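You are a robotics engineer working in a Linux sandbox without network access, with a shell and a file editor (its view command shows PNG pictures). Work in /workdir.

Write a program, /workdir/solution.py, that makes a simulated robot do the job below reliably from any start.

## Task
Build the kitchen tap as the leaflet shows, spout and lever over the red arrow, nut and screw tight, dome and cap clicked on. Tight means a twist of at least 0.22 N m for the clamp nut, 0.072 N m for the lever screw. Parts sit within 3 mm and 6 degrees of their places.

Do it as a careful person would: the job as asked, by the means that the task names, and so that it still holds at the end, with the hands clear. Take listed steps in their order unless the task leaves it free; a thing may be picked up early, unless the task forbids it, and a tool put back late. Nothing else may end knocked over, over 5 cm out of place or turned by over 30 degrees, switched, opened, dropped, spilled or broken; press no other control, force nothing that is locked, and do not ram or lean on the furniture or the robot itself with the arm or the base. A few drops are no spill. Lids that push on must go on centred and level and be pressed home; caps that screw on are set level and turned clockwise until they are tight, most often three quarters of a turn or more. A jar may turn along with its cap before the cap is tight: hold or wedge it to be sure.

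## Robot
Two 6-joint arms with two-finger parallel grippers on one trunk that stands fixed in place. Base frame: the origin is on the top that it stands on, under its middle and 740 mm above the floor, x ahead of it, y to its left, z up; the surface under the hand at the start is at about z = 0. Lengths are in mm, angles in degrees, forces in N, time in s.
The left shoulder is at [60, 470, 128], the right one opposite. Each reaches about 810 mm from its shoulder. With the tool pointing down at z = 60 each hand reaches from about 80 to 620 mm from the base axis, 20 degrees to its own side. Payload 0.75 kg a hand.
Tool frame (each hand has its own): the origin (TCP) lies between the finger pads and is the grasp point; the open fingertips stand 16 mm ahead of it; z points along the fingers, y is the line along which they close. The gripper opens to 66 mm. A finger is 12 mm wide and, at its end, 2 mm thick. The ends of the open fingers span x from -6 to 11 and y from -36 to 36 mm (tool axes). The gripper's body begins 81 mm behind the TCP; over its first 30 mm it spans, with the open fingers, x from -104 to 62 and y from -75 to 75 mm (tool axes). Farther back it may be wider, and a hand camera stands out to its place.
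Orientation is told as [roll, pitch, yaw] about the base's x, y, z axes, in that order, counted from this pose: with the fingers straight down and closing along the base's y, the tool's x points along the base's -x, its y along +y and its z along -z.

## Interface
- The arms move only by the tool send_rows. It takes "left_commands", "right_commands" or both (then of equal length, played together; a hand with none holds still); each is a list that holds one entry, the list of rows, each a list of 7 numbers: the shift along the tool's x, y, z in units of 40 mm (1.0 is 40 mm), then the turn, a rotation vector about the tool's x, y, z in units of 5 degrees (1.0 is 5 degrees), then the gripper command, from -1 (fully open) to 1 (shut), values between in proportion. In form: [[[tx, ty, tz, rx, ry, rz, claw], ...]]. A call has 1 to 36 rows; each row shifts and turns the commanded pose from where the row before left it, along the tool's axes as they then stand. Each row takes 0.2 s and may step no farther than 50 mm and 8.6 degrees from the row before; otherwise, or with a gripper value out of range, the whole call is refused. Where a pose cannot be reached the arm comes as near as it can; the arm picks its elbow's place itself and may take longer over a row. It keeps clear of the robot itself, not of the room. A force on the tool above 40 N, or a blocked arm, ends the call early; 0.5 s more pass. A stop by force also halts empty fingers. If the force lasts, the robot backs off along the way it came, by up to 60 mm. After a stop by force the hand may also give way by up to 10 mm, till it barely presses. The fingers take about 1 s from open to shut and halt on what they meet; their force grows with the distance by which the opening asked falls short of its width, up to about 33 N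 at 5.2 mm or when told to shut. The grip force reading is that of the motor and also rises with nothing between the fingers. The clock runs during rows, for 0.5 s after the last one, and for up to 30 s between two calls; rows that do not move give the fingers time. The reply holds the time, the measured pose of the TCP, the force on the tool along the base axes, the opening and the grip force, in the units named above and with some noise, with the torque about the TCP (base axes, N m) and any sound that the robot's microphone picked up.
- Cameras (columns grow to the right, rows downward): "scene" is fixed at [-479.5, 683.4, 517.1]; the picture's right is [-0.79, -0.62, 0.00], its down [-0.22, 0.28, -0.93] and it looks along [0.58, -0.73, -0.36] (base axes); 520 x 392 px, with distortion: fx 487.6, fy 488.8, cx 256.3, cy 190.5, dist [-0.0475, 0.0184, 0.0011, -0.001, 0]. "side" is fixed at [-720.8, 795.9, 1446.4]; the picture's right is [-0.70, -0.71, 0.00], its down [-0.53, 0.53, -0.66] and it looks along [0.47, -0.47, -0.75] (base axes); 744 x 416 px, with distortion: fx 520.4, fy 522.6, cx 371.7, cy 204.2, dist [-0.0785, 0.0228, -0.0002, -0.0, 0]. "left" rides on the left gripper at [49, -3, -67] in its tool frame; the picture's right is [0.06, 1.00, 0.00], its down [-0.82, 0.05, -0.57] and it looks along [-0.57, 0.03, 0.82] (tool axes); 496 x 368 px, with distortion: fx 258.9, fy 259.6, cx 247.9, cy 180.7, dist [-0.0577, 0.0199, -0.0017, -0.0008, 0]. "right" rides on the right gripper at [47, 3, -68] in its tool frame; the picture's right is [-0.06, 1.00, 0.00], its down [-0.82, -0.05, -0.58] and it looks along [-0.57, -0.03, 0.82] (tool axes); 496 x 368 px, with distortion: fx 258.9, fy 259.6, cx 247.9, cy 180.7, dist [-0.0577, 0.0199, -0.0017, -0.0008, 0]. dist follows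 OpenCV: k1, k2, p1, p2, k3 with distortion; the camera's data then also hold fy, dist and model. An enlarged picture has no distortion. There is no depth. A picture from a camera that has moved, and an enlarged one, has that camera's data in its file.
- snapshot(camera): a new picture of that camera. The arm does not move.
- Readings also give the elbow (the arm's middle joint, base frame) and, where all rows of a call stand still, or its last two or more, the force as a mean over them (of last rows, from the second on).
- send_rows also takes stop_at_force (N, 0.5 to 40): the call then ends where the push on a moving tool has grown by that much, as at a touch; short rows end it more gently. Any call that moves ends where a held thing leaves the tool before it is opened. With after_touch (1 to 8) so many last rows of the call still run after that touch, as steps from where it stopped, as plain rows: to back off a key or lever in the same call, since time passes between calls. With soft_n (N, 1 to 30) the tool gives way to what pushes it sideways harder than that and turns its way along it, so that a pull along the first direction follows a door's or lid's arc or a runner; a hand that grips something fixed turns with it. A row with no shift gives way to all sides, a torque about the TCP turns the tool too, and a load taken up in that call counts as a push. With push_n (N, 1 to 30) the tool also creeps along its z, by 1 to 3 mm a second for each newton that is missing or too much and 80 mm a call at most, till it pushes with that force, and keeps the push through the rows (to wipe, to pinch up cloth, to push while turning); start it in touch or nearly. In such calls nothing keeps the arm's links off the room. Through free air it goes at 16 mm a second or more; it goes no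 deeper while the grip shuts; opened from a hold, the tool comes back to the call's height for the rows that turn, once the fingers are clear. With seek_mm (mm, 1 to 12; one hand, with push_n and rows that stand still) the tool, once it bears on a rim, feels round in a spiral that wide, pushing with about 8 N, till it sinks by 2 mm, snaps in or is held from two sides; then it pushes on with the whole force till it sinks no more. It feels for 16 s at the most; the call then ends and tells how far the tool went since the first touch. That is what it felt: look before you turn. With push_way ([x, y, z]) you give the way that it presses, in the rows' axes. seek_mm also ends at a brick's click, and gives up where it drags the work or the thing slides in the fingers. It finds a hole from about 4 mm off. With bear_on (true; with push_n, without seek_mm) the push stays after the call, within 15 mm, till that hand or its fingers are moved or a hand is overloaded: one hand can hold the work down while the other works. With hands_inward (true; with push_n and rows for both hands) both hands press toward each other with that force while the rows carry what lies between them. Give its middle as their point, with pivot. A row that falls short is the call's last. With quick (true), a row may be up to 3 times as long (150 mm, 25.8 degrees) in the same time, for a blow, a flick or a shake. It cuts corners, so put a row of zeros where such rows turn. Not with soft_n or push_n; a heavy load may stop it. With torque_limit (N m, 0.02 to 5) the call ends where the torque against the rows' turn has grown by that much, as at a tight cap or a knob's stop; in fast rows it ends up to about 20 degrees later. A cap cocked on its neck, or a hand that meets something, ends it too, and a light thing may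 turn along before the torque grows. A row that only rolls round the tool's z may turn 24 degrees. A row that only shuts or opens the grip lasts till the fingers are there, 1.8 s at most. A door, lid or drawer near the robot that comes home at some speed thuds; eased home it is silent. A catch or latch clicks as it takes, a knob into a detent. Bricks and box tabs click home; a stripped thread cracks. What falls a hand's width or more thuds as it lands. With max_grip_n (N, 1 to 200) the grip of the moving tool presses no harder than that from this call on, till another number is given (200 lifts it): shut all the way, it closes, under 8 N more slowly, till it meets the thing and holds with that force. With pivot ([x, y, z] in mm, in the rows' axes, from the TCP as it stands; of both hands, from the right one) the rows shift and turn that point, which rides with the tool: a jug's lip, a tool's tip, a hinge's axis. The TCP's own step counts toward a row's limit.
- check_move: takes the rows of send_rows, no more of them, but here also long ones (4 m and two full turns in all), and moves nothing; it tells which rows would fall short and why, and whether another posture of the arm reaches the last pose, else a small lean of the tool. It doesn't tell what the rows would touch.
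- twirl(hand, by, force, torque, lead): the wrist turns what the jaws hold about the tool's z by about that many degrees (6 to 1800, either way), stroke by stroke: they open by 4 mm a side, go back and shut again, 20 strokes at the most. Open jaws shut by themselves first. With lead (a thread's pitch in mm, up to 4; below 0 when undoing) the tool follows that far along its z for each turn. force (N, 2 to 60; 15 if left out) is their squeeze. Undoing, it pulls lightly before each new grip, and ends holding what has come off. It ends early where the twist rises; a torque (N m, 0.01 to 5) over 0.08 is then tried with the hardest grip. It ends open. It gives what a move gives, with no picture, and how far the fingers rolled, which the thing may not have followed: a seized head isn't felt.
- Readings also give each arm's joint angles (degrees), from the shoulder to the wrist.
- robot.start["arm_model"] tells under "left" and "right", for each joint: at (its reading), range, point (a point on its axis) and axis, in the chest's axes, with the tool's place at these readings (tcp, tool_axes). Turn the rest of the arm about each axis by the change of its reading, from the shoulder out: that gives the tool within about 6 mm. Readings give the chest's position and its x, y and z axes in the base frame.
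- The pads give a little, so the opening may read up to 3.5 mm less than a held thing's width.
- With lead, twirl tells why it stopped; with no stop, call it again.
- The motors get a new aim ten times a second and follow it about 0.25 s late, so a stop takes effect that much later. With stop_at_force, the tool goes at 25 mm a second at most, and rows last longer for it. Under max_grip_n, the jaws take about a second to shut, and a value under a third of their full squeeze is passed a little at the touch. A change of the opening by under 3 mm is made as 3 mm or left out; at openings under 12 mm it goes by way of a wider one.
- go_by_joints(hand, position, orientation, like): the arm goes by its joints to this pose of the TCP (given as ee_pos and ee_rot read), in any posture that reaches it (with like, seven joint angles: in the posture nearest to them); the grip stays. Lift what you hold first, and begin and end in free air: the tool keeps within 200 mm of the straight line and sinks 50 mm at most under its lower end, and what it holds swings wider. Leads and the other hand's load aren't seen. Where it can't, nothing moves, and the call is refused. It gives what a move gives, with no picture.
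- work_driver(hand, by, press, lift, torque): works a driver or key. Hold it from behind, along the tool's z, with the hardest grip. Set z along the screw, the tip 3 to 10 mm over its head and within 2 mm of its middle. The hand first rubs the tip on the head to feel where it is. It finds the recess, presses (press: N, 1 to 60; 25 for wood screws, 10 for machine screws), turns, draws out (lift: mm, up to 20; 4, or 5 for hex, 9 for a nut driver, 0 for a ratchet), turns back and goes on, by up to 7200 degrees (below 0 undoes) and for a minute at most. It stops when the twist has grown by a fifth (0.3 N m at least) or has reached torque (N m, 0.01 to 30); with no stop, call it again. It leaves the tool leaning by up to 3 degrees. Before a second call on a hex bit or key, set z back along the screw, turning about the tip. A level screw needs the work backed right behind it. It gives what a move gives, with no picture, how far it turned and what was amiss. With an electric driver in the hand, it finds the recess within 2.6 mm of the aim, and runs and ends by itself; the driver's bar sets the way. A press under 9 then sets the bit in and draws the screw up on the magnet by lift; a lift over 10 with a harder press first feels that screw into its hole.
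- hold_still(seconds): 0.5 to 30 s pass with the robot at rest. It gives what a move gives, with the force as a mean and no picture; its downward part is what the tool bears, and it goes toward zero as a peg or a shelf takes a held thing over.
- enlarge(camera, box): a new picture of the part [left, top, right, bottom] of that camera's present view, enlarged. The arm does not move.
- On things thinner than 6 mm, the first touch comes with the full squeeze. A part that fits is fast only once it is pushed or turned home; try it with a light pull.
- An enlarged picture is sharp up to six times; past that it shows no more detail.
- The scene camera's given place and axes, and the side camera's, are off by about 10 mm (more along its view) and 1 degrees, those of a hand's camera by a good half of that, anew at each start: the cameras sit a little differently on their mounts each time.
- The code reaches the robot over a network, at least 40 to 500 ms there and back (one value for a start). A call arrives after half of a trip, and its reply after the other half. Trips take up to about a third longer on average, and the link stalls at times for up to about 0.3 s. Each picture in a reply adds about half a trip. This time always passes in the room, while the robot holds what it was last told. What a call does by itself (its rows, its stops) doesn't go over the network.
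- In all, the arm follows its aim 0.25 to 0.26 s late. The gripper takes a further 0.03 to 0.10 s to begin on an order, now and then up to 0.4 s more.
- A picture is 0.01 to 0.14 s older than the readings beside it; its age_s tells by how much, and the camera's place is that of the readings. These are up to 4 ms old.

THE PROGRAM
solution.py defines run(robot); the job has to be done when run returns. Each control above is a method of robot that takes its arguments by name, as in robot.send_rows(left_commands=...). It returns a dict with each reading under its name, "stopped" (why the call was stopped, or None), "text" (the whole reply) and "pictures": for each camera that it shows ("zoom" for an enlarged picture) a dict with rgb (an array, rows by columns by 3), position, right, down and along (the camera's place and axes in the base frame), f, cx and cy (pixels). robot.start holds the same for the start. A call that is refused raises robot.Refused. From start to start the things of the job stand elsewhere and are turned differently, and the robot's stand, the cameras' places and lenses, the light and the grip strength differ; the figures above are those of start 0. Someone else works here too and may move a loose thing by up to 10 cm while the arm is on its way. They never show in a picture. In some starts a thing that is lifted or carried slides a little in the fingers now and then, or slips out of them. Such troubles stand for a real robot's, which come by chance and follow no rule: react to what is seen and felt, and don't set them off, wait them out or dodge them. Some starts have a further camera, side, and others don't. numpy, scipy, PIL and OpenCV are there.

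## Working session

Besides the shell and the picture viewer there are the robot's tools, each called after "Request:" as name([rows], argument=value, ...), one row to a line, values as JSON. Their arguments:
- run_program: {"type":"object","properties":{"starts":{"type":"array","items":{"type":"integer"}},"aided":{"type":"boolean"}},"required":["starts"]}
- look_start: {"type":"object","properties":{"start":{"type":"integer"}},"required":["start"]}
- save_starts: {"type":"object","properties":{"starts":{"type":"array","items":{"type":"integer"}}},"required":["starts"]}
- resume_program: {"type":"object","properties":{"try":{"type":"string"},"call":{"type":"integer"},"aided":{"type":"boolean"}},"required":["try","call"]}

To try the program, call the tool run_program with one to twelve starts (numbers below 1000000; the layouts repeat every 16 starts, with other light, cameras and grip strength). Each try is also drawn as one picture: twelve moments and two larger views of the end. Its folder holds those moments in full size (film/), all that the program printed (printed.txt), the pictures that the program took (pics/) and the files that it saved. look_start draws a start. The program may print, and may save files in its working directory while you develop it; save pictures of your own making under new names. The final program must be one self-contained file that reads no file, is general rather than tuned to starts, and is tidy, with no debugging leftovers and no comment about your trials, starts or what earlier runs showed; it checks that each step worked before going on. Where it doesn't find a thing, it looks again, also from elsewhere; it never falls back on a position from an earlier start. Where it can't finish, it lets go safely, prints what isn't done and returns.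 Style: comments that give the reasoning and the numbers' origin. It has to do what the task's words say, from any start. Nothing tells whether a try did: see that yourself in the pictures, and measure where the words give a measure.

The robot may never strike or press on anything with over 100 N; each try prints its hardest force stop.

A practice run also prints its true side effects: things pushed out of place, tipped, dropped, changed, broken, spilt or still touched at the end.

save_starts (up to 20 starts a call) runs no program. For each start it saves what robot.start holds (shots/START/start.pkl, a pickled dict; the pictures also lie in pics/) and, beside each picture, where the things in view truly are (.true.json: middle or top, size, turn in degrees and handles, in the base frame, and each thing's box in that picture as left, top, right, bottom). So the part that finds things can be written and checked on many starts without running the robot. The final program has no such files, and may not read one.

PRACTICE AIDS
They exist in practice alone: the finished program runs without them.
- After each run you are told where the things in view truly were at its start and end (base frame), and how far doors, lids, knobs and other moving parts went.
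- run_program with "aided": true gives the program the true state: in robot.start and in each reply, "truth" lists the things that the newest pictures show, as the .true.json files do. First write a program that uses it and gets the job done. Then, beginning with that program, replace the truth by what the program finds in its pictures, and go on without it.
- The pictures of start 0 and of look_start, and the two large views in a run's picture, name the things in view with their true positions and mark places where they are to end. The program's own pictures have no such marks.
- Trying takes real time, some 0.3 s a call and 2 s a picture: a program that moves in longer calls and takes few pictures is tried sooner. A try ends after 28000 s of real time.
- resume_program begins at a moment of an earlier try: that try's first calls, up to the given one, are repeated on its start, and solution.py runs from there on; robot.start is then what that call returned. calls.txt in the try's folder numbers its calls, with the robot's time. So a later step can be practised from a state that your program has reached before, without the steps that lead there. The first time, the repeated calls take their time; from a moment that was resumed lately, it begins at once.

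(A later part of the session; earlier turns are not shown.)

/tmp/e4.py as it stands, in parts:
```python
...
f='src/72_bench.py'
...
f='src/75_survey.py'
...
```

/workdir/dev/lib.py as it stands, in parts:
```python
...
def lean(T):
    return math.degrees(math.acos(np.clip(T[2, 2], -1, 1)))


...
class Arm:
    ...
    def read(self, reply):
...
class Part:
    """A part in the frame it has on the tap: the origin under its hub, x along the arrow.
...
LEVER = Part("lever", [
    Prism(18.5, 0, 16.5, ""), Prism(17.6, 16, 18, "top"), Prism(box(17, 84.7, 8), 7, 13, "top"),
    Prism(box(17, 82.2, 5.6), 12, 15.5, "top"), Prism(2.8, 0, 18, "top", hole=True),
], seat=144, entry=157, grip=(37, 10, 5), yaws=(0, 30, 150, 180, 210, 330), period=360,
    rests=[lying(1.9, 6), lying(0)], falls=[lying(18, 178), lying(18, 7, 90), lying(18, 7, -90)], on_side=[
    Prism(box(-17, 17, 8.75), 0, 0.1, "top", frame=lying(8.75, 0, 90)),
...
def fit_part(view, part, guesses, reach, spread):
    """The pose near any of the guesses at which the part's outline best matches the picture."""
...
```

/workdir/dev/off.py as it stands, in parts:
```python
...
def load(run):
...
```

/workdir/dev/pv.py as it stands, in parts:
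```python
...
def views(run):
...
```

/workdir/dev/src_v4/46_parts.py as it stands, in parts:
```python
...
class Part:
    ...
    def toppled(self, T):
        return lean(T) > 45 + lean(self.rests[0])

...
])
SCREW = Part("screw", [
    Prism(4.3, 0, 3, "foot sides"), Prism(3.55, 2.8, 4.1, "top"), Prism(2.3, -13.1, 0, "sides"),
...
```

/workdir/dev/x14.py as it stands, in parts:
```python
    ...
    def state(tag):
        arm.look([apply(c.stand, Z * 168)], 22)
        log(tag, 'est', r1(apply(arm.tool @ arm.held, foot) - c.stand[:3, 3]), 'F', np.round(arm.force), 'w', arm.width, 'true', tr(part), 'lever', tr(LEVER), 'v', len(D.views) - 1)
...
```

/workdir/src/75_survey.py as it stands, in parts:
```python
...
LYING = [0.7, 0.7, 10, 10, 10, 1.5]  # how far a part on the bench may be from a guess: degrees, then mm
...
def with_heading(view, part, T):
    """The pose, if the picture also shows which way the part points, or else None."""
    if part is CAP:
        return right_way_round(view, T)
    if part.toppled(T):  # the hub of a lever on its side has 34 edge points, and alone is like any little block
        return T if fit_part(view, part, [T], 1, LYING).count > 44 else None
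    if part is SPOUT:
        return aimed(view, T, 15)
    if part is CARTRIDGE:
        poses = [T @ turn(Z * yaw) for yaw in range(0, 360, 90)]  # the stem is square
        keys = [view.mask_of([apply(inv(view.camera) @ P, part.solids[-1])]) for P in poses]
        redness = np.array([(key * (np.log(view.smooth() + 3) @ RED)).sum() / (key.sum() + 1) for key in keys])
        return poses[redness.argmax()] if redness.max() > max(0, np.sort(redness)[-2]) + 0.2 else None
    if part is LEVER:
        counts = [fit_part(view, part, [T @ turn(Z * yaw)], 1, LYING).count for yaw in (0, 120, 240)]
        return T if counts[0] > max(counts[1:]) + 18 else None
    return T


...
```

```bash
cd /workdir && cat dev/pv.py; ls runs | grep -E "03[4-7]|026" | head -40
```

```text
"""pv.py cols scale RUN idx[r].. RUN idx.. -> v/a.png: pictures by view index, with their fits drawn"""
from ol import *
def views(run):
    S=pickle.load(open(run+'/state.pkl','rb')); L=pickle.load(open(run+'/log.pkl','rb'))
    for c,p in L[0][2]['pictures'].items(): p['rgb']=cv2.imread(f'{run}/pics/000_{c}.png')[:,:,::-1]
    rb=Dummy(); rb.start=L[0][2]; arms={s:Arm(rb,s) for s in('left','right')}
    for s,a in arms.items(): a.set_errors(S['errors'][s])
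    files=sorted([f for f in glob.glob(run+'/pics/*.png') if not os.path.basename(f).startswith('000')],key=lambda f:int(os.path.basename(f).split('_')[0])); out=[]
    for d,f in zip(S['views'],files):
        v=View.__new__(View); v.__dict__.update(d); v.rgb=np.ascontiguousarray(cv2.imread(f)[:,:,::-1]); v.arm=arms.get(d['side']); v.part=BYNAME.get(d.get('part')); v.size=np.array(v.rgb.shape[1::-1]); v.index=len(out); v.file=f; v.screens=[]; out.append(v)
    S['arms']=arms; S['robot']=rb
    return S,out
BYNAME={p.name:p for p in PARTS}
if __name__=='__main__':
    ims=[]
    if os.path.exists('v/a.png'): os.remove('v/a.png')
    for i in sys.argv[3:]:
        if '_' in i: S,vs=views('runs/'+i); run=i; continue
        v=vs[int(i.rstrip('r'))]; im=v.rgb[:,:,::-1].copy()
        for n,T,s,c in ([] if i.endswith('r') else sorted(getattr(v,'fits',[]),key=lambda f:-f[2]*f[3])[:1]):
            if n in BYNAME: draw(v,BYNAME[n].outline,T,hidden=v.fingers(BYNAME[n]),im=im)
        cv2.putText(im,f'{run[9:]}:{v.index} t{v.clock:.0f}',(3,14),0,.5,(0,0,255)); ims.append(cv2.resize(im,(496,368)))
    mont(ims,'v/a.png',int(sys.argv[1]),float(sys.argv[2]))
026_start0
026_start10
026_start12
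026_start13
026_start2
026_start4
026_start7
026_start9
034_start110
034_start111
034_start112
034_start113
034_start114
034_start115
034_start116
034_start117
034_start118
034_start119
035_start116
036_start116
037_start116
```

```bash
cd /workdir && export OMP_NUM_THREADS=1 && cat > dev/t45.py <<'EOF'
from pv import *
HUB=Part("hub",[LEVER.fallen[0].pieces[0]],144,157,(37,10,5))
for run in ('035_start116','036_start116','037_start116'):
    try: S,vs=views('runs/'+run)
    except Exception as e: print(run,e); continue
    for v in vs:
        fs=[f for f in getattr(v,'fits',[]) if f[0]=='lever' and 45<lean(f[1])<135]
        if fs:
            n,T,s,c=max(fs,key=lambda f:f[2]*f[3])
            if s>0.55:
                h=fit_part(v,HUB,[T],1,np.ones(6)); print(run,v.index,T[:3,3].round(),round(s,2),c,'hub',round(h.share,2),h.count)
EOF
timeout 550 python3 dev/t45.py; grep -n -i "lever" runs/037_start116/printed.txt | head -20
```

```text
035_start116 'NoneType' object is not subscriptable
036_start116 'NoneType' object is not subscriptable
037_start116 'NoneType' object is not subscriptable[ WARN:0@0.143] global loadsave.cpp:275 findDecoder imread_('runs/035_start116/pics/000_scene.png'): can't open/read file: check file path/integrity
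[ WARN:0@0.151] global loadsave.cpp:275 findDecoder imread_('runs/036_start116/pics/000_scene.png'): can't open/read file: check file path/integrity
[ WARN:0@0.158] global loadsave.cpp:275 findDecoder imread_('runs/037_start116/pics/000_scene.png'): can't open/read file: check file path/integrity
```

```bash
cd /workdir && ls runs/037_start116 runs/037_start116/pics | head -30; ls runs/034_start116/pics | wc -l; ls runs/026_start9/pics | wc -l; df -h /workdir | tail -1; head -c 1500 runs/037_start116/printed.txt
```

```text
runs/037_start116:
calls.txt
film.png
log.pkl
printed.txt
solution.py
state.pkl
trace.txt
0
0
/dev/vda        252G  6.8G   75G   9% /ls: cannot access 'runs/037_start116/pics': No such file or directory
ls: cannot access 'runs/034_start116/pics': No such file or directory
ls: cannot access 'runs/026_start9/pics': No such file or directory
```

```bash
cd /workdir && head -5 runs/037_start116/calls.txt; wc -l runs/037_start116/calls.txt; head -30 runs/037_start116/trace.txt | cut -c1-200; cat dev/mkres.py; tail -25 runs/037_start116/solution.py | cut -c1-200; cat build.py
```

```text
1 1.0 s go_by_joints
2 3.7 s send_rows
3 4.9 s go_by_joints
4 7.6 s send_rows
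5 8.0 s enlarge
679 runs/037_start116/calls.txt
1010.6  locate(lever) #1
1021.0   search(.,.,.,(0,50.00)) #10
1021.0    inspect([340. -14.   0.],lever) #10
1033.9     BEST v5 lever Fit([343.9   2.9  13.6] h90.9 l91.3 s0.52 n43) mark [327.5   2.6  13.2] true ([143.0, 51.0, 15.0], 117.0, 90, [-10.0, 40.0]) [('leve', 0.52), ('scre', 0.44), ('cap', 0.2)]
1038.8     BEST v6 screw Fit([333.2 -36.2   4.2] h-95.9 l80.0 s0.64 n43) mark [333.7 -31.3   3.4] true ([235.0, -282.0, 3.0], -74.0, 80, [-4.0, 11.0]) [('scre', 0.64), ('leve', 0.5), ('cap', 0.34)]
1043.7     BEST v7 lever Fit([337.4  -3.5  -1.3] h-90.5 l6.0 s0.18 n16) mark [337.4  -5.3  15.1] true ([143.0, 51.0, 15.0], 117.0, 90, [-10.0, 40.0]) [('scre', 0.2), ('leve', 0.18), ('cap', 0.05)]
1043.7    inspect([312.  -6.  50.],lever) #18
1048.4     BEST v8 screw Fit([328.3 -24.5  54.3] h-99.7 l80.0 s0.57 n33) mark [329.1 -19.6  53.4] true ([235.0, -282.0, 3.0], -74.0, 80, [-4.0, 11.0]) [('scre', 0.57), ('leve', 0.5), ('cap', 0.19)]
1053.7     BEST v9 screw Fit([331.3 -22.8  54.1] h-90.9 l80.0 s0.53 n29) mark [331.4 -17.9  53.3] true ([235.0, -282.0, 3.0], -74.0, 80, [-4.0, 11.0]) [('scre', 0.53), ('leve', 0.42), ('cap', 0.31)]
1053.7    inspect([154.  18.   0.],lever) #22
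1065.4     BEST v10 lever Fit([143.7  18.1  13.4] h116.6 l90.2 s0.76 n62) mark [158.4  25.5  13.3] true ([143.0, 51.0, 15.0], 117.0, 90, [-10.0, 40.0]) [('leve', 0.76), ('scre', 0.58), ('cap', 0.47)]
1065.4     heading [143.7  18.1  13.4] h116.6 l90.2
1065.4  locate -> True
1065.4  bring(lever) #26
1065.4   take(left,lever,[-6.4 30.   8.9] h5.2 l89.8) #26
1073.8    relook(left,lever) #27
1073.8     BEST v11 lever Fit([146.5  15.3  18.7] h116.8 l90.0 s0.69 n36) mark [161.3  22.7  18.7] true ([143.0, 51.0, 15.0], 117.0, 90, [-10.0, 40.0]) [('leve', 0.69)]
1073.8     heading [146.5  15.3  18.7] h116.8 l90.0
1076.3    . [  1.   -0.5 -23.2] [ 2.6  0.5 -0.4] got [ -0.8   2.3 -25.9] at [152.7  22.   64.1] F [ 0.  4. -0.] M [0.16 0.03 0.02] w 53.0
1077.4    . [ 1.1 -1.6 -1.7] [0.1 0.1 0.3] got [-0.2  0.4 -3.9] at [152.4  22.4  60.2] F [-2.  7. -1.] M [0.04 0.04 0.03] w 53.0
1078.5    . [ 1.2 -1.8  0. ] [-0.2  0.   0.3] got [ 0.3 -1.8 -0. ] at [152.8  20.6  60.2] F [-2.  8.  0.] M [ 0.05 -0.01  0.  ] w 53.0
1079.6    . [ 1.  -0.8  0. ] [-0.1  0.1  0.2] got [ 1.7 -1.1 -0.1] at [154.4  19.4  60.1] F [-2.  8. -1.] M [-0.09 -0.06 -0.01] w 53.0
1079.6    settle True 4 [ 0.2 -0.4 -0.2] [-0.1  0.   0.2]
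1080.7    . [ 0.  -0.1 -5. ] [-0.   0.   0.1] got [ 0.7 -1.9 -1.6] at [155.1  17.6  58.5] F [-1.  2.  1.] M [ 0.19 -0.02  0.02] w 53.0
1081.8    . [-0.1  0.6 -5. ] [ 0. -0.  0.] got [ 0.8 -2.  -3. ] at [155.9  15.5  55.5] F [-0. -2.  3.] M [ 0.23  0.02 -0.01] w 53.0
1082.9    . [-0.5  0.6 -5. ] [ 0.2 -0.  -0. ] got [-0.2  0.6 -4.8] at [155.7  16.1  50.7] F [ 0. -2.  3.] M [0.18 0.02 0.01] w 53.0
1084.0    . [-0.4  0.6 -5. ] [ 0.2 -0.  -0. ] got [ 0.1  0.7 -5.5] at [155.8  16.9  45.2] F [ 1. -2.  3.] M [ 0.09  0.02 -0.01] w 53.0
1085.2    . [-0.4  0.6 -5. ] [ 0.1 -0.  -0.1] got [-0.2  0.2 -4.7] at [155.6  17.1  40.5] F [ 2. -2.  4.] M [0.17 0.08 0.02] w 53.0
1086.3    . [-0.4  0.6 -5. ] [ 0. -0. -0.] got [-0.1  0.8 -5.5] at [155.5  17.9  35. ] F [ 2. -3.  3.] M [0.12 0.07 0.01] w 53.0
1087.4    . [-0.3  0.5 -1.5] [ 0.  -0.  -0.1] got [-0.5  1.5 -2.4] at [155.   19.4  32.6] F [ 1. -3.  2.] M [0.21 0.05 0.  ] w 53.0
"""mkres.py RUN CALL -> dev/res.py: state to resume from"""
import sys,pickle,base64,zlib
run='/workdir/runs/'+sys.argv[1]; n=int(sys.argv[2])
L=pickle.load(open(run+'/log.pkl','rb')); S=pickle.load(open(run+'/state.pkl','rb'))
start={k:v for k,v in L[0][2].items() if k!='truth'}; truth={}
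for _,_,r in L[:n+1]:
    for t in r.get('truth',[]): truth[t['name']]=t
last=[r for _,_,r in L[:n+1] if 'left_ee_pos' in r][-1]
st=dict(start=start,last={k:v for k,v in last.items() if k!='truth'},errors=S['errors'],stand=S['stand'],truth=truth,snap=S.get('snaps',{}).get(n+1),clutter=S['clutter'].astype('int16'))
open('/workdir/dev/res.py','w').write('import base64, zlib\nRES = pickle.loads(zlib.decompress(base64.b85decode(%r)))\n'%base64.b85encode(zlib.compress(pickle.dumps(st)))+'''
def resumed(robot):
    robot.start = RES['start']; D.L[0] = ('start', {}, copy.deepcopy(RES['start']))
    for n, p in robot.start['pictures'].items(): p['rgb'] = np.zeros((392, 520, 3) if n == 'scene' else (368, 496, 3), np.uint8)
    c = Job(robot); D.truth = RES['truth'] | D.truth; c.calibration = Calibration(c.arms, RES['stand']); c.clutter = RES['clutter'].astype(float)
    for a in c.arms: a.set_errors(RES['errors'][a.side]); a.read(RES['last']); a.aim = a.q.copy(); a.opening = a.width
    s = RES['snap']; by = {p.name: p for p in PARTS}
    if s:
        for a in c.arms: a.aim, a.opening, p, a.held = s[a.side]; a.part = by.get(p)
        c.places = {by[n]: T for n, T in s['places'].items()}; c.done = [by[n] for n in s['done']]
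    else:
        aided_survey(c)
        for a in c.arms: a.resync()
    return c
''')
print(L[n][0],L[n][2].get('clock'),bool(st['snap']))
    for n, p in robot.start['pictures'].items(): p['rgb'] = np.zeros((392, 520, 3) if n == 'scene' else (368, 496, 3), np.uint8)
    c = Job(robot); D.truth = RES['truth'] | D.truth; c.calibration = Calibration(c.arms, RES['stand']); c.clutter = RES['clutter'].astype(float)
    for a in c.arms: a.set_errors(RES['errors'][a.side]); a.read(RES['last']); a.aim = a.q.copy(); a.opening = a.width
    s = RES['snap']; by = {p.name: p for p in PARTS}
    if s:
        for a in c.arms: a.aim, a.opening, p, a.held = s[a.side]; a.part = by.get(p)
        c.places = {by[n]: T for n, T in s['places'].items()}; c.done = [by[n] for n in s['done']]
    else:
        aided_survey(c)
        for a in c.arms: a.resync()
    return c

trace(Job, 'roll_over', 'any_place')
def main(robot):
    global ROLL
    c = resumed(robot); c.bench_top = np.ones(BENCH_SIZE // 5, bool); c.bench_top[115:] = False
    part = [p for p in PARTS if p not in c.places][0]; c.first_seen = {p: np.eye(4) for p in PARTS}; c.last_seen[part] = np.array(tr(part)[0])
    def once():
        c.need(part)
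        if part.toppled(c.places[part]): c.bring(part)
    for ROLL in range(4):
        c.try_to(once, tries=2)
        robot.snapshot(camera='scene'); D.views.append(dict(side='scene', clock=D.clock))
        log('RIGHTED', part.name, ROLL, tr(part), short(c.places.get(part)))
        if tr(part)[2] < 20: break
import sys,glob
src=''.join(open(f).read() for f in sorted(glob.glob('/workdir/src/*.py')))
open('/workdir/dev/lib.py','w').write(src)
open('/workdir/solution.py','w').write(src+''.join('\n'+open('/workdir/dev/'+f).read() for f in sys.argv[1:]))
```

```bash
cd /workdir && grep -l "RIGHTED" dev/x*.py; awk '$2>1005 && $2<1013' runs/037_start116/calls.txt; awk '$2>1005 && $2<1013' runs/034_start116/calls.txt; python3 - <<'EOF'
import pickle
L=pickle.load(open('/workdir/runs/037_start116/log.pkl','rb')); print(len(L), L[1][0], L[1][2].get('clock'))
EOF
python3 - <<'EOF'
import re
p='/workdir/src/75_survey.py'; s=open(p).read()
old='''    if part.toppled(T):  # the hub of a lever on its side has 34 edge points, and alone is like any little block
        return T if fit_part(view, part, [T], 1, LYING).count > 44 else None
'''
new='''    if part is LEVER and 45 < lean(T) < 135:  # on its side, its bar is like any two straight edges
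        return T if fit_part(view, HUB, [T], 1, np.ones(6)).share > 0.6 else None
    if part.toppled(T):
        return T
'''
assert old in s; open(p,'w').write(s.replace(old,new))
p='/workdir/src/46_parts.py'; s=open(p).read()
old='''SCREW = Part("screw", ['''
new='''HUB = Part("lever's hub, on its side", LEVER.fallen[0].pieces[:1], seat=144, entry=157, grip=(37, 10, 5))
SCREW = Part("screw", ['''
assert old in s; open(p,'w').write(s.replace(old,new))
EOF
grep -n "HUB" src/*.py
```

```text
dev/x8.py
dev/x9.py
615 1005.7 s send_rows
616 1006.8 s send_rows
617 1008.5 s send_rows
618 1010.6 s send_rows
619 1011.8 s go_by_joints
615 1005.7 s send_rows
616 1006.8 s send_rows
617 1008.5 s send_rows
618 1010.6 s send_rows
62 go_by_joints 1011.8
src/46_parts.py:167:HUB = Part("lever's hub, on its side", LEVER.fallen[0].pieces[:1], seat=144, entry=157, grip=(37, 10, 5))
src/75_survey.py:104:        return T if fit_part(view, HUB, [T], 1, np.ones(6)).share > 0.6 else None
```

```bash
cd /workdir && export OMP_NUM_THREADS=1 && python3 dev/mkres.py 034_start116 618 && cat dev/x9.py | head -30 && python3 build.py dbg.py aid.py tr.py res.py x9.py && python3 -c "import ast;ast.parse(open('/workdir/solution.py').read())"
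```

```text
send_rows 1010.6 True
trace(Job, 'roll_over', 'any_place')
def main(robot):
    global ROLL
    c = resumed(robot); c.bench_top = np.ones(BENCH_SIZE // 5, bool); c.bench_top[115:] = False
    part = [p for p in PARTS if p not in c.places][0]; c.first_seen = {p: np.eye(4) for p in PARTS}; c.last_seen[part] = np.array(tr(part)[0])
    def once():
        c.need(part)
        if part.toppled(c.places[part]): c.bring(part)
    for ROLL in range(4):
        c.try_to(once, tries=2)
        robot.snapshot(camera='scene'); D.views.append(dict(side='scene', clock=D.clock))
        log('RIGHTED', part.name, ROLL, tr(part), short(c.places.get(part)))
        if tr(part)[2] < 20: break
```

Request:
resume_program(try="034_start116", call=618, aided=true)

```text
start 116: the program ran to its end; ended at 1116 s after 60 calls; force stops 0; side effects: none; picture: runs/068_start116/film.png
truly, at the start (base frame, mm): base ring middle [98.0, 230.0, 5.0], turned 92.0 degrees; tap spout middle [349.0, 307.0, 28.0], turned -32.0 degrees; slip ring middle [215.0, 270.0, 15.0], turned -90.0 degrees; tap cartridge middle [193.0, 91.0, 33.0], turned -93.0 degrees; tap lever middle [295.0, -158.0, 9.0], turned 119.0 degrees; clamp nut middle [149.0, -127.0, 7.0], turned -101.0 degrees; dome cover middle [57.0, -249.0, 12.0], turned 126.0 degrees; lever screw middle [235.0, -282.0, 3.0], turned 106.0 degrees; lever cap middle [369.0, -105.0, 5.0], turned 169.0 degrees; cross screwdriver middle [409.0, -235.0, 106.0], turned 92.0 degrees; leaflet middle [611.0, 69.0, 133.0], turned -86.0 degrees
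truly, at the end (base frame, mm): base ring middle [280.0, 10.0, 55.0], turned -152.0 degrees; tap spout middle [281.0, 94.0, 101.0], turned -90.0 degrees; slip ring middle [280.0, 10.0, 109.0], turned -60.0 degrees; tap cartridge middle [280.0, 8.0, 124.0], turned -92.0 degrees; tap lever middle [120.0, 85.0, 7.0], turned -33.0 degrees; clamp nut middle [280.0, 10.0, 122.0], turned -75.0 degrees; dome cover middle [280.0, 10.0, 124.0], turned -88.0 degrees; lever screw middle [235.0, -282.0, 3.0], turned 106.0 degrees; lever cap middle [369.0, -105.0, 5.0], turned 169.0 degrees; cross screwdriver middle [409.0, -235.0, 106.0], turned 92.0 degrees
```

```bash
cd /workdir && export OMP_NUM_THREADS=1 && grep -E "BEST|heading|RIGHTED|Trouble|locate" runs/068_start116/trace.txt | cut -c1-190; python3 - <<'EOF'
import pickle
S=pickle.load(open('/workdir/runs/068_start116/state.pkl','rb'))
for i,d in enumerate(S['views']):
    for f in d.get('fits',[]):
        if 'hub' in f[0]: print(i,f[0],f[1][:3,3].round(),round(f[2],2),f[3])
EOF
```

```text
1010.6  locate(lever) #1
1057.9  locate -> True
1114.8  RIGHTED lever 0 ([120.0, 85.0, 7.0], 147.0, 6, [-7.0, 22.0]) None
9 lever's hub, on its side [146.  14.  18.] 0.91 29
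10 lever's hub, on its side [146.  17.  19.] 0.75 24
```

```bash
cd /workdir && python3 build.py && cp solution.py dev/clean_v5.py.txt && rm -rf dev/src_v5 && cp -r src dev/src_v5 && md5sum solution.py && python3 -m pyflakes solution.py 2>/dev/null; python3 -c "import ast;ast.parse(open('/workdir/solution.py').read())"; grep -n -i -E "open\(|pickle|truth|start [0-9]|trial|debug" solution.py
```

```text
807d9c272fc869550da0ff327d78dd2e  solution.py
```

Request:
run_program(starts=[254,255,256,257,258,259,260,261,262,263], aided=false)

```text
start 254: the program ran to its end; ended at 1678 s after 1355 calls; force stops 0; side effects: none; picture: runs/069_start254/film.png
truly, at the start (base frame, mm): base ring middle [154.0, 236.0, 5.0], turned -32.0 degrees; tap spout middle [400.0, 183.0, 28.0], turned 83.0 degrees; slip ring middle [215.0, 270.0, 15.0], turned -90.0 degrees; tap cartridge middle [166.0, -90.0, 33.0], turned 78.0 degrees; tap lever middle [317.0, -387.0, 7.0], turned 74.0 degrees; clamp nut middle [359.0, 25.0, 7.0], turned -128.0 degrees; dome cover middle [246.0, -144.0, 12.0], turned -114.0 degrees; lever screw middle [469.0, -13.0, 3.0], turned 173.0 degrees; lever cap middle [402.0, -53.0, 5.0], turned -5.0 degrees; cross screwdriver middle [409.0, -234.0, 106.0], turned 92.0 degrees; leaflet middle [604.0, 63.0, 133.0], turned -93.0 degrees
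truly, at the end (base frame, mm): base ring middle [280.0, 10.0, 55.0], turned -140.0 degrees; tap spout middle [281.0, 94.0, 101.0], turned -91.0 degrees; slip ring middle [280.0, 11.0, 109.0], turned -49.0 degrees; tap cartridge middle [280.0, 9.0, 124.0], turned -94.0 degrees; tap lever middle [280.0, 44.0, 153.0], turned -89.0 degrees; clamp nut middle [280.0, 10.0, 122.0], turned -134.0 degrees; dome cover middle [280.0, 10.0, 124.0], turned -15.0 degrees; lever screw middle [280.0, 10.0, 157.0], turned -164.0 degrees; lever cap middle [280.0, 10.0, 167.0], turned 60.0 degrees; cross screwdriver middle [409.0, -234.0, 106.0], turned 92.0 degrees
On the way: the screw does not find its way on (1x); the fingers slid off the screw (1x)
The tap is built; the clamp nut bore 0.366 N m and the screw bore 0.122 N m.

start 255: the program ran to its end; ended at 2285 s after 2030 calls; force stops 0; side effects: none; picture: runs/069_start255/film.png
truly, at the start (base frame, mm): base ring middle [379.0, 204.0, 5.0], turned 154.0 degrees; tap spout middle [63.0, 210.0, 28.0], turned -124.0 degrees; slip ring middle [215.0, 270.0, 15.0], turned -90.0 degrees; tap cartridge middle [476.0, -57.0, 33.0], turned 79.0 degrees; tap lever middle [452.0, -377.0, 7.0], turned 178.0 degrees; clamp nut middle [377.0, -58.0, 7.0], turned -143.0 degrees; dome cover middle [184.0, -150.0, 12.0], turned -42.0 degrees; lever screw middle [345.0, -210.0, 3.0], turned -63.0 degrees; lever cap middle [218.0, -428.0, 5.0], turned -45.0 degrees; cross screwdriver middle [409.0, -235.0, 106.0], turned 92.0 degrees; leaflet middle [611.0, 25.0, 133.0], turned -90.0 degrees
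truly, at the end (base frame, mm): base ring middle [280.0, 11.0, 55.0], turned -165.0 degrees; tap spout middle [280.0, 94.0, 101.0], turned -90.0 degrees; slip ring middle [274.0, 7.0, 121.0], turned 141.0 degrees; tap cartridge middle [476.0, -57.0, 33.0], turned 79.0 degrees; tap lever middle [452.0, -377.0, 7.0], turned 178.0 degrees; clamp nut middle [377.0, -58.0, 7.0], turned -143.0 degrees; dome cover middle [184.0, -150.0, 12.0], turned -42.0 degrees; lever screw middle [345.0, -210.0, 3.0], turned -63.0 degrees; lever cap middle [218.0, -428.0, 5.0], turned -45.0 degrees; cross screwdriver middle [409.0, -235.0, 106.0], turned 92.0 degrees
On the way: the base ring slipped out of the fingers (1x); the base ring is not between the fingers (1x); the left hand met something on its way down (1x); the slip ring is not on the tap (1x); the slip ring is nowhere to be seen (9x)
Not done: the slip ring is nowhere to be seen; the slip ring is not fitted; the cartridge is not fitted; the clamp nut is not fitted; the dome is not fitted; the lever is not fitted; the screw is not fitted; the cap is not fitted

start 256: the program ran to its end; ended at 1417 s after 1141 calls; force stops 0; side effects: none; picture: runs/069_start256/film.png
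truly, at the start (base frame, mm): base ring middle [141.0, 1.0, 5.0], turned -170.0 degrees; tap spout middle [290.0, 313.0, 43.0], turned -90.0 degrees; slip ring middle [165.0, 322.0, 15.0], turned -89.0 degrees; tap cartridge middle [228.0, -172.0, 33.0], turned -131.0 degrees; tap lever middle [315.0, -24.0, 7.0], turned -67.0 degrees; clamp nut middle [339.0, 98.0, 7.0], turned 77.0 degrees; dome cover middle [39.0, -275.0, 12.0], turned 120.0 degrees; lever screw middle [152.0, 98.0, 4.0], turned -6.0 degrees; lever cap middle [241.0, -255.0, 5.0], turned 145.0 degrees; cross screwdriver middle [359.0, -185.0, 106.0], turned 92.0 degrees; leaflet middle [508.0, 69.0, 133.0], turned -84.0 degrees
truly, at the end (base frame, mm): base ring middle [230.0, 60.0, 55.0], turned 126.0 degrees; tap spout middle [231.0, 143.0, 101.0], turned -90.0 degrees; slip ring middle [231.0, 60.0, 109.0], turned -49.0 degrees; tap cartridge middle [230.0, 58.0, 124.0], turned -91.0 degrees; tap lever middle [230.0, 94.0, 153.0], turned -91.0 degrees; clamp nut middle [230.0, 60.0, 122.0], turned 17.0 degrees; dome cover middle [230.0, 60.0, 124.0], turned 177.0 degrees; lever screw middle [230.0, 60.0, 157.0], turned -127.0 degrees; lever cap middle [230.0, 60.0, 167.0], turned 40.0 degrees; cross screwdriver middle [359.0, -185.0, 106.0], turned 92.0 degrees
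On the way: the base ring is not between the fingers (1x); the dome is not in the fingers (1x)
The tap is built; the clamp nut bore 0.331 N m and the screw bore 0.091 N m.

start 257: the program ran to its end; ended at 1543 s after 1255 calls; force stops 0; side effects: none; picture: runs/069_start257/film.png
truly, at the start (base frame, mm): base ring middle [449.0, 60.0, 5.0], turned -21.0 degrees; tap spout middle [414.0, 252.0, 28.0], turned 42.0 degrees; slip ring middle [265.0, 320.0, 15.0], turned -90.0 degrees; tap cartridge middle [244.0, -265.0, 33.0], turned 59.0 degrees; tap lever middle [430.0, -75.0, 7.0], turned 36.0 degrees; clamp nut middle [355.0, -299.0, 7.0], turned -101.0 degrees; dome cover middle [86.0, -201.0, 12.0], turned 132.0 degrees; lever cap middle [319.0, -86.0, 5.0], turned -43.0 degrees; cross screwdriver middle [459.0, -185.0, 106.0], turned 92.0 degrees; leaflet middle [651.0, 108.0, 133.0], turned -91.0 degrees
truly, at the end (base frame, mm): base ring middle [329.0, 60.0, 55.0], turned -115.0 degrees; tap spout middle [329.0, 144.0, 101.0], turned -89.0 degrees; slip ring middle [330.0, 61.0, 109.0], turned -44.0 degrees; tap cartridge middle [330.0, 59.0, 124.0], turned -92.0 degrees; tap lever middle [331.0, 94.0, 153.0], turned -92.0 degrees; clamp nut middle [330.0, 60.0, 122.0], turned -103.0 degrees; dome cover middle [330.0, 60.0, 124.0], turned 30.0 degrees; lever cap middle [330.0, 61.0, 167.0], turned -43.0 degrees; cross screwdriver middle [459.0, -185.0, 106.0], turned 92.0 degrees
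On the way: the screw does not find its way on (1x)
The tap is built; the clamp nut bore 0.406 N m and the screw bore 0.106 N m.

start 258: the program ran to its end; ended at 1439 s after 1191 calls; force stops 0; side effects: none; picture: runs/069_start258/film.png
truly, at the start (base frame, mm): base ring middle [159.0, 105.0, 5.0], turned 7.0 degrees; tap spout middle [444.0, 127.0, 28.0], turned -96.0 degrees; slip ring middle [265.0, 320.0, 15.0], turned -90.0 degrees; tap cartridge middle [409.0, -65.0, 33.0], turned 71.0 degrees; tap lever middle [295.0, -122.0, 7.0], turned 66.0 degrees; clamp nut middle [383.0, -225.0, 7.0], turned 62.0 degrees; dome cover middle [211.0, -181.0, 12.0], turned -175.0 degrees; lever screw middle [300.0, 176.0, 4.0], turned 25.0 degrees; lever cap middle [455.0, -282.0, 5.0], turned 128.0 degrees; cross screwdriver middle [459.0, -184.0, 106.0], turned 92.0 degrees; leaflet middle [625.0, 129.0, 133.0], turned -84.0 degrees
truly, at the end (base frame, mm): base ring middle [329.0, 60.0, 55.0], turned 20.0 degrees; tap spout middle [331.0, 143.0, 101.0], turned -90.0 degrees; slip ring middle [330.0, 60.0, 110.0], turned 135.0 degrees; tap cartridge middle [330.0, 59.0, 124.0], turned -94.0 degrees; tap lever middle [330.0, 94.0, 153.0], turned -90.0 degrees; clamp nut middle [330.0, 60.0, 122.0], turned -102.0 degrees; dome cover middle [330.0, 60.0, 124.0], turned 128.0 degrees; lever screw middle [330.0, 61.0, 157.0], turned -176.0 degrees; lever cap middle [330.0, 61.0, 167.0], turned 165.0 degrees; cross screwdriver middle [459.0, -184.0, 106.0], turned 92.0 degrees
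On the way: the fingers slid off the screw (2x); the cap is not between the fingers (1x)
The tap is built; the clamp nut bore 0.319 N m and the screw bore 0.110 N m.

start 259: the program ran to its end; ended at 1465 s after 1223 calls; force stops 0; side effects: none; picture: runs/069_start259/film.png
truly, at the start (base frame, mm): base ring middle [215.0, -122.0, 5.0], turned -74.0 degrees; tap spout middle [373.0, 119.0, 28.0], turned 158.0 degrees; slip ring middle [215.0, 270.0, 15.0], turned -90.0 degrees; tap cartridge middle [496.0, -186.0, 33.0], turned -130.0 degrees; tap lever middle [361.0, -100.0, 7.0], turned -176.0 degrees; clamp nut middle [261.0, -264.0, 7.0], turned -49.0 degrees; dome cover middle [159.0, -267.0, 12.0], turned 29.0 degrees; lever screw middle [459.0, -76.0, 3.0], turned -22.0 degrees; lever cap middle [173.0, -32.0, 5.0], turned -104.0 degrees; cross screwdriver middle [409.0, -235.0, 106.0], turned 92.0 degrees; leaflet middle [606.0, 102.0, 133.0], turned -91.0 degrees
truly, at the end (base frame, mm): base ring middle [280.0, 9.0, 55.0], turned 121.0 degrees; tap spout middle [279.0, 94.0, 101.0], turned -89.0 degrees; slip ring middle [280.0, 11.0, 109.0], turned 135.0 degrees; tap cartridge middle [280.0, 8.0, 124.0], turned -91.0 degrees; tap lever middle [279.0, 44.0, 153.0], turned -88.0 degrees; clamp nut middle [280.0, 10.0, 122.0], turned 45.0 degrees; dome cover middle [280.0, 10.0, 124.0], turned 87.0 degrees; lever screw middle [280.0, 10.0, 157.0], turned 135.0 degrees; lever cap middle [280.0, 10.0, 167.0], turned -10.0 degrees; cross screwdriver middle [409.0, -235.0, 106.0], turned 92.0 degrees
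The tap is built; the clamp nut bore 0.377 N m and the screw bore 0.105 N m.

start 260: the program ran to its end; ended at 1560 s after 1292 calls; force stops 0; side effects: none; picture: runs/069_start260/film.png
truly, at the start (base frame, mm): base ring middle [98.0, 230.0, 5.0], turned 92.0 degrees; tap spout middle [349.0, 307.0, 28.0], turned -32.0 degrees; slip ring middle [215.0, 270.0, 15.0], turned -90.0 degrees; tap cartridge middle [193.0, 91.0, 33.0], turned -93.0 degrees; tap lever middle [295.0, -158.0, 9.0], turned 119.0 degrees; clamp nut middle [149.0, -127.0, 7.0], turned -101.0 degrees; dome cover middle [57.0, -249.0, 12.0], turned 126.0 degrees; lever screw middle [235.0, -282.0, 3.0], turned 106.0 degrees; lever cap middle [369.0, -105.0, 5.0], turned 169.0 degrees; cross screwdriver middle [409.0, -235.0, 106.0], turned 92.0 degrees; leaflet middle [611.0, 69.0, 133.0], turned -86.0 degrees
truly, at the end (base frame, mm): base ring middle [280.0, 10.0, 55.0], turned 1.0 degrees; tap spout middle [282.0, 94.0, 101.0], turned -91.0 degrees; slip ring middle [280.0, 11.0, 109.0], turned -46.0 degrees; tap cartridge middle [280.0, 9.0, 124.0], turned -92.0 degrees; tap lever middle [281.0, 44.0, 153.0], turned -93.0 degrees; clamp nut middle [280.0, 10.0, 122.0], turned -146.0 degrees; dome cover middle [280.0, 10.0, 124.0], turned -88.0 degrees; lever cap middle [280.0, 11.0, 167.0], turned -94.0 degrees; cross screwdriver middle [409.0, -235.0, 106.0], turned 92.0 degrees
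On the way: the spout has turned (1x); the clamp nut slipped out of the fingers (1x); the clamp nut is not in the fingers (1x); the fingers do not get down round the dome (1x)
The tap is built; the clamp nut bore 0.352 N m and the screw bore 0.092 N m.

start 261: the program ran to its end; ended at 1868 s after 1573 calls; force stops 0; side effects: none; picture: runs/069_start261/film.png
truly, at the start (base frame, mm): base ring middle [145.0, 248.0, 5.0], turned -130.0 degrees; tap spout middle [409.0, 275.0, 43.0], turned -77.0 degrees; slip ring middle [265.0, 270.0, 15.0], turned -90.0 degrees; tap cartridge middle [255.0, -250.0, 33.0], turned -59.0 degrees; tap lever middle [383.0, -240.0, 7.0], turned 83.0 degrees; clamp nut middle [446.0, -4.0, 7.0], turned 159.0 degrees; dome cover middle [195.0, -57.0, 12.0], turned 98.0 degrees; lever screw middle [237.0, -166.0, 3.0], turned 173.0 degrees; lever cap middle [204.0, -339.0, 5.0], turned -2.0 degrees; cross screwdriver middle [459.0, -234.0, 106.0], turned 92.0 degrees; leaflet middle [638.0, 114.0, 133.0], turned -97.0 degrees
truly, at the end (base frame, mm): base ring middle [330.0, 11.0, 55.0], turned -160.0 degrees; tap spout middle [331.0, 93.0, 102.0], turned -90.0 degrees; slip ring middle [330.0, 10.0, 109.0], turned -138.0 degrees; tap cartridge middle [330.0, 9.0, 124.0], turned -90.0 degrees; tap lever middle [331.0, 44.0, 153.0], turned -90.0 degrees; clamp nut middle [330.0, 10.0, 122.0], turned -101.0 degrees; dome cover middle [330.0, 10.0, 124.0], turned 58.0 degrees; lever cap middle [330.0, 11.0, 167.0], turned -146.0 degrees; cross screwdriver middle [459.0, -234.0, 106.0], turned 92.0 degrees
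On the way: the spout has turned (1x); the fingers slid off the screw (6x); the screw is not between the fingers (1x); the screw is not in the lever (1x); the cap is not where it was (1x)
The tap is built; the clamp nut bore 0.350 N m and the screw bore 0.092 N m.

start 262: the program ran to its end; ended at 1574 s after 1213 calls; force stops 0; side effects: none; picture: runs/069_start262/film.png
truly, at the start (base frame, mm): base ring middle [119.0, 128.0, 5.0], turned -37.0 degrees; tap spout middle [425.0, 263.0, 28.0], turned -81.0 degrees; slip ring middle [270.0, 320.0, 15.0], turned -88.0 degrees; tap cartridge middle [250.0, -169.0, 33.0], turned 174.0 degrees; tap lever middle [90.0, -310.0, 7.0], turned -64.0 degrees; clamp nut middle [416.0, -362.0, 7.0], turned 153.0 degrees; dome cover middle [568.0, -224.0, 12.0], turned -119.0 degrees; lever screw middle [276.0, 205.0, 3.0], turned 160.0 degrees; lever cap middle [330.0, 178.0, 5.0], turned -17.0 degrees; cross screwdriver middle [459.0, -184.0, 106.0], turned 92.0 degrees; leaflet middle [616.0, 127.0, 133.0], turned -96.0 degrees
truly, at the end (base frame, mm): base ring middle [330.0, 59.0, 55.0], turned -24.0 degrees; tap spout middle [329.0, 144.0, 101.0], turned -89.0 degrees; slip ring middle [330.0, 61.0, 109.0], turned -51.0 degrees; tap cartridge middle [330.0, 59.0, 124.0], turned -91.0 degrees; tap lever middle [330.0, 94.0, 153.0], turned -90.0 degrees; clamp nut middle [330.0, 60.0, 122.0], turned 165.0 degrees; dome cover middle [330.0, 60.0, 124.0], turned -87.0 degrees; lever screw middle [330.0, 60.0, 157.0], turned -133.0 degrees; lever cap middle [330.0, 60.0, 167.0], turned -166.0 degrees; cross screwdriver middle [459.0, -184.0, 106.0], turned 92.0 degrees
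On the way: the spout has turned (1x)
The tap is built; the clamp nut bore 0.416 N m and the screw bore 0.088 N m.

start 263: the program ran to its end; ended at 1342 s after 1158 calls; force stops 0; side effects: none; picture: runs/069_start263/film.png
truly, at the start (base frame, mm): base ring middle [422.0, 100.0, 5.0], turned 107.0 degrees; tap spout middle [340.0, 263.0, 43.0], turned -90.0 degrees; slip ring middle [215.0, 270.0, 15.0], turned -90.0 degrees; tap cartridge middle [117.0, -25.0, 33.0], turned -177.0 degrees; tap lever middle [497.0, -147.0, 7.0], turned 73.0 degrees; clamp nut middle [276.0, -248.0, 7.0], turned 71.0 degrees; dome cover middle [146.0, -238.0, 12.0], turned -166.0 degrees; lever screw middle [429.0, -336.0, 3.0], turned 94.0 degrees; lever cap middle [399.0, -21.0, 5.0], turned 118.0 degrees; cross screwdriver middle [409.0, -234.0, 106.0], turned 92.0 degrees; leaflet middle [588.0, 155.0, 133.0], turned -86.0 degrees
truly, at the end (base frame, mm): base ring middle [280.0, 9.0, 55.0], turned -44.0 degrees; tap spout middle [280.0, 94.0, 101.0], turned -90.0 degrees; slip ring middle [280.0, 11.0, 109.0], turned -151.0 degrees; tap cartridge middle [280.0, 8.0, 124.0], turned -90.0 degrees; tap lever middle [280.0, 44.0, 153.0], turned -90.0 degrees; clamp nut middle [280.0, 10.0, 122.0], turned 75.0 degrees; dome cover middle [280.0, 10.0, 124.0], turned -62.0 degrees; lever screw middle [280.0, 10.0, 157.0], turned 55.0 degrees; lever cap middle [280.0, 10.0, 167.0], turned -64.0 degrees; cross screwdriver middle [409.0, -234.0, 106.0], turned 92.0 degrees
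On the way: the spout has turned (1x)
The tap is built; the clamp nut bore 0.351 N m and the screw bore 0.086 N m.
```

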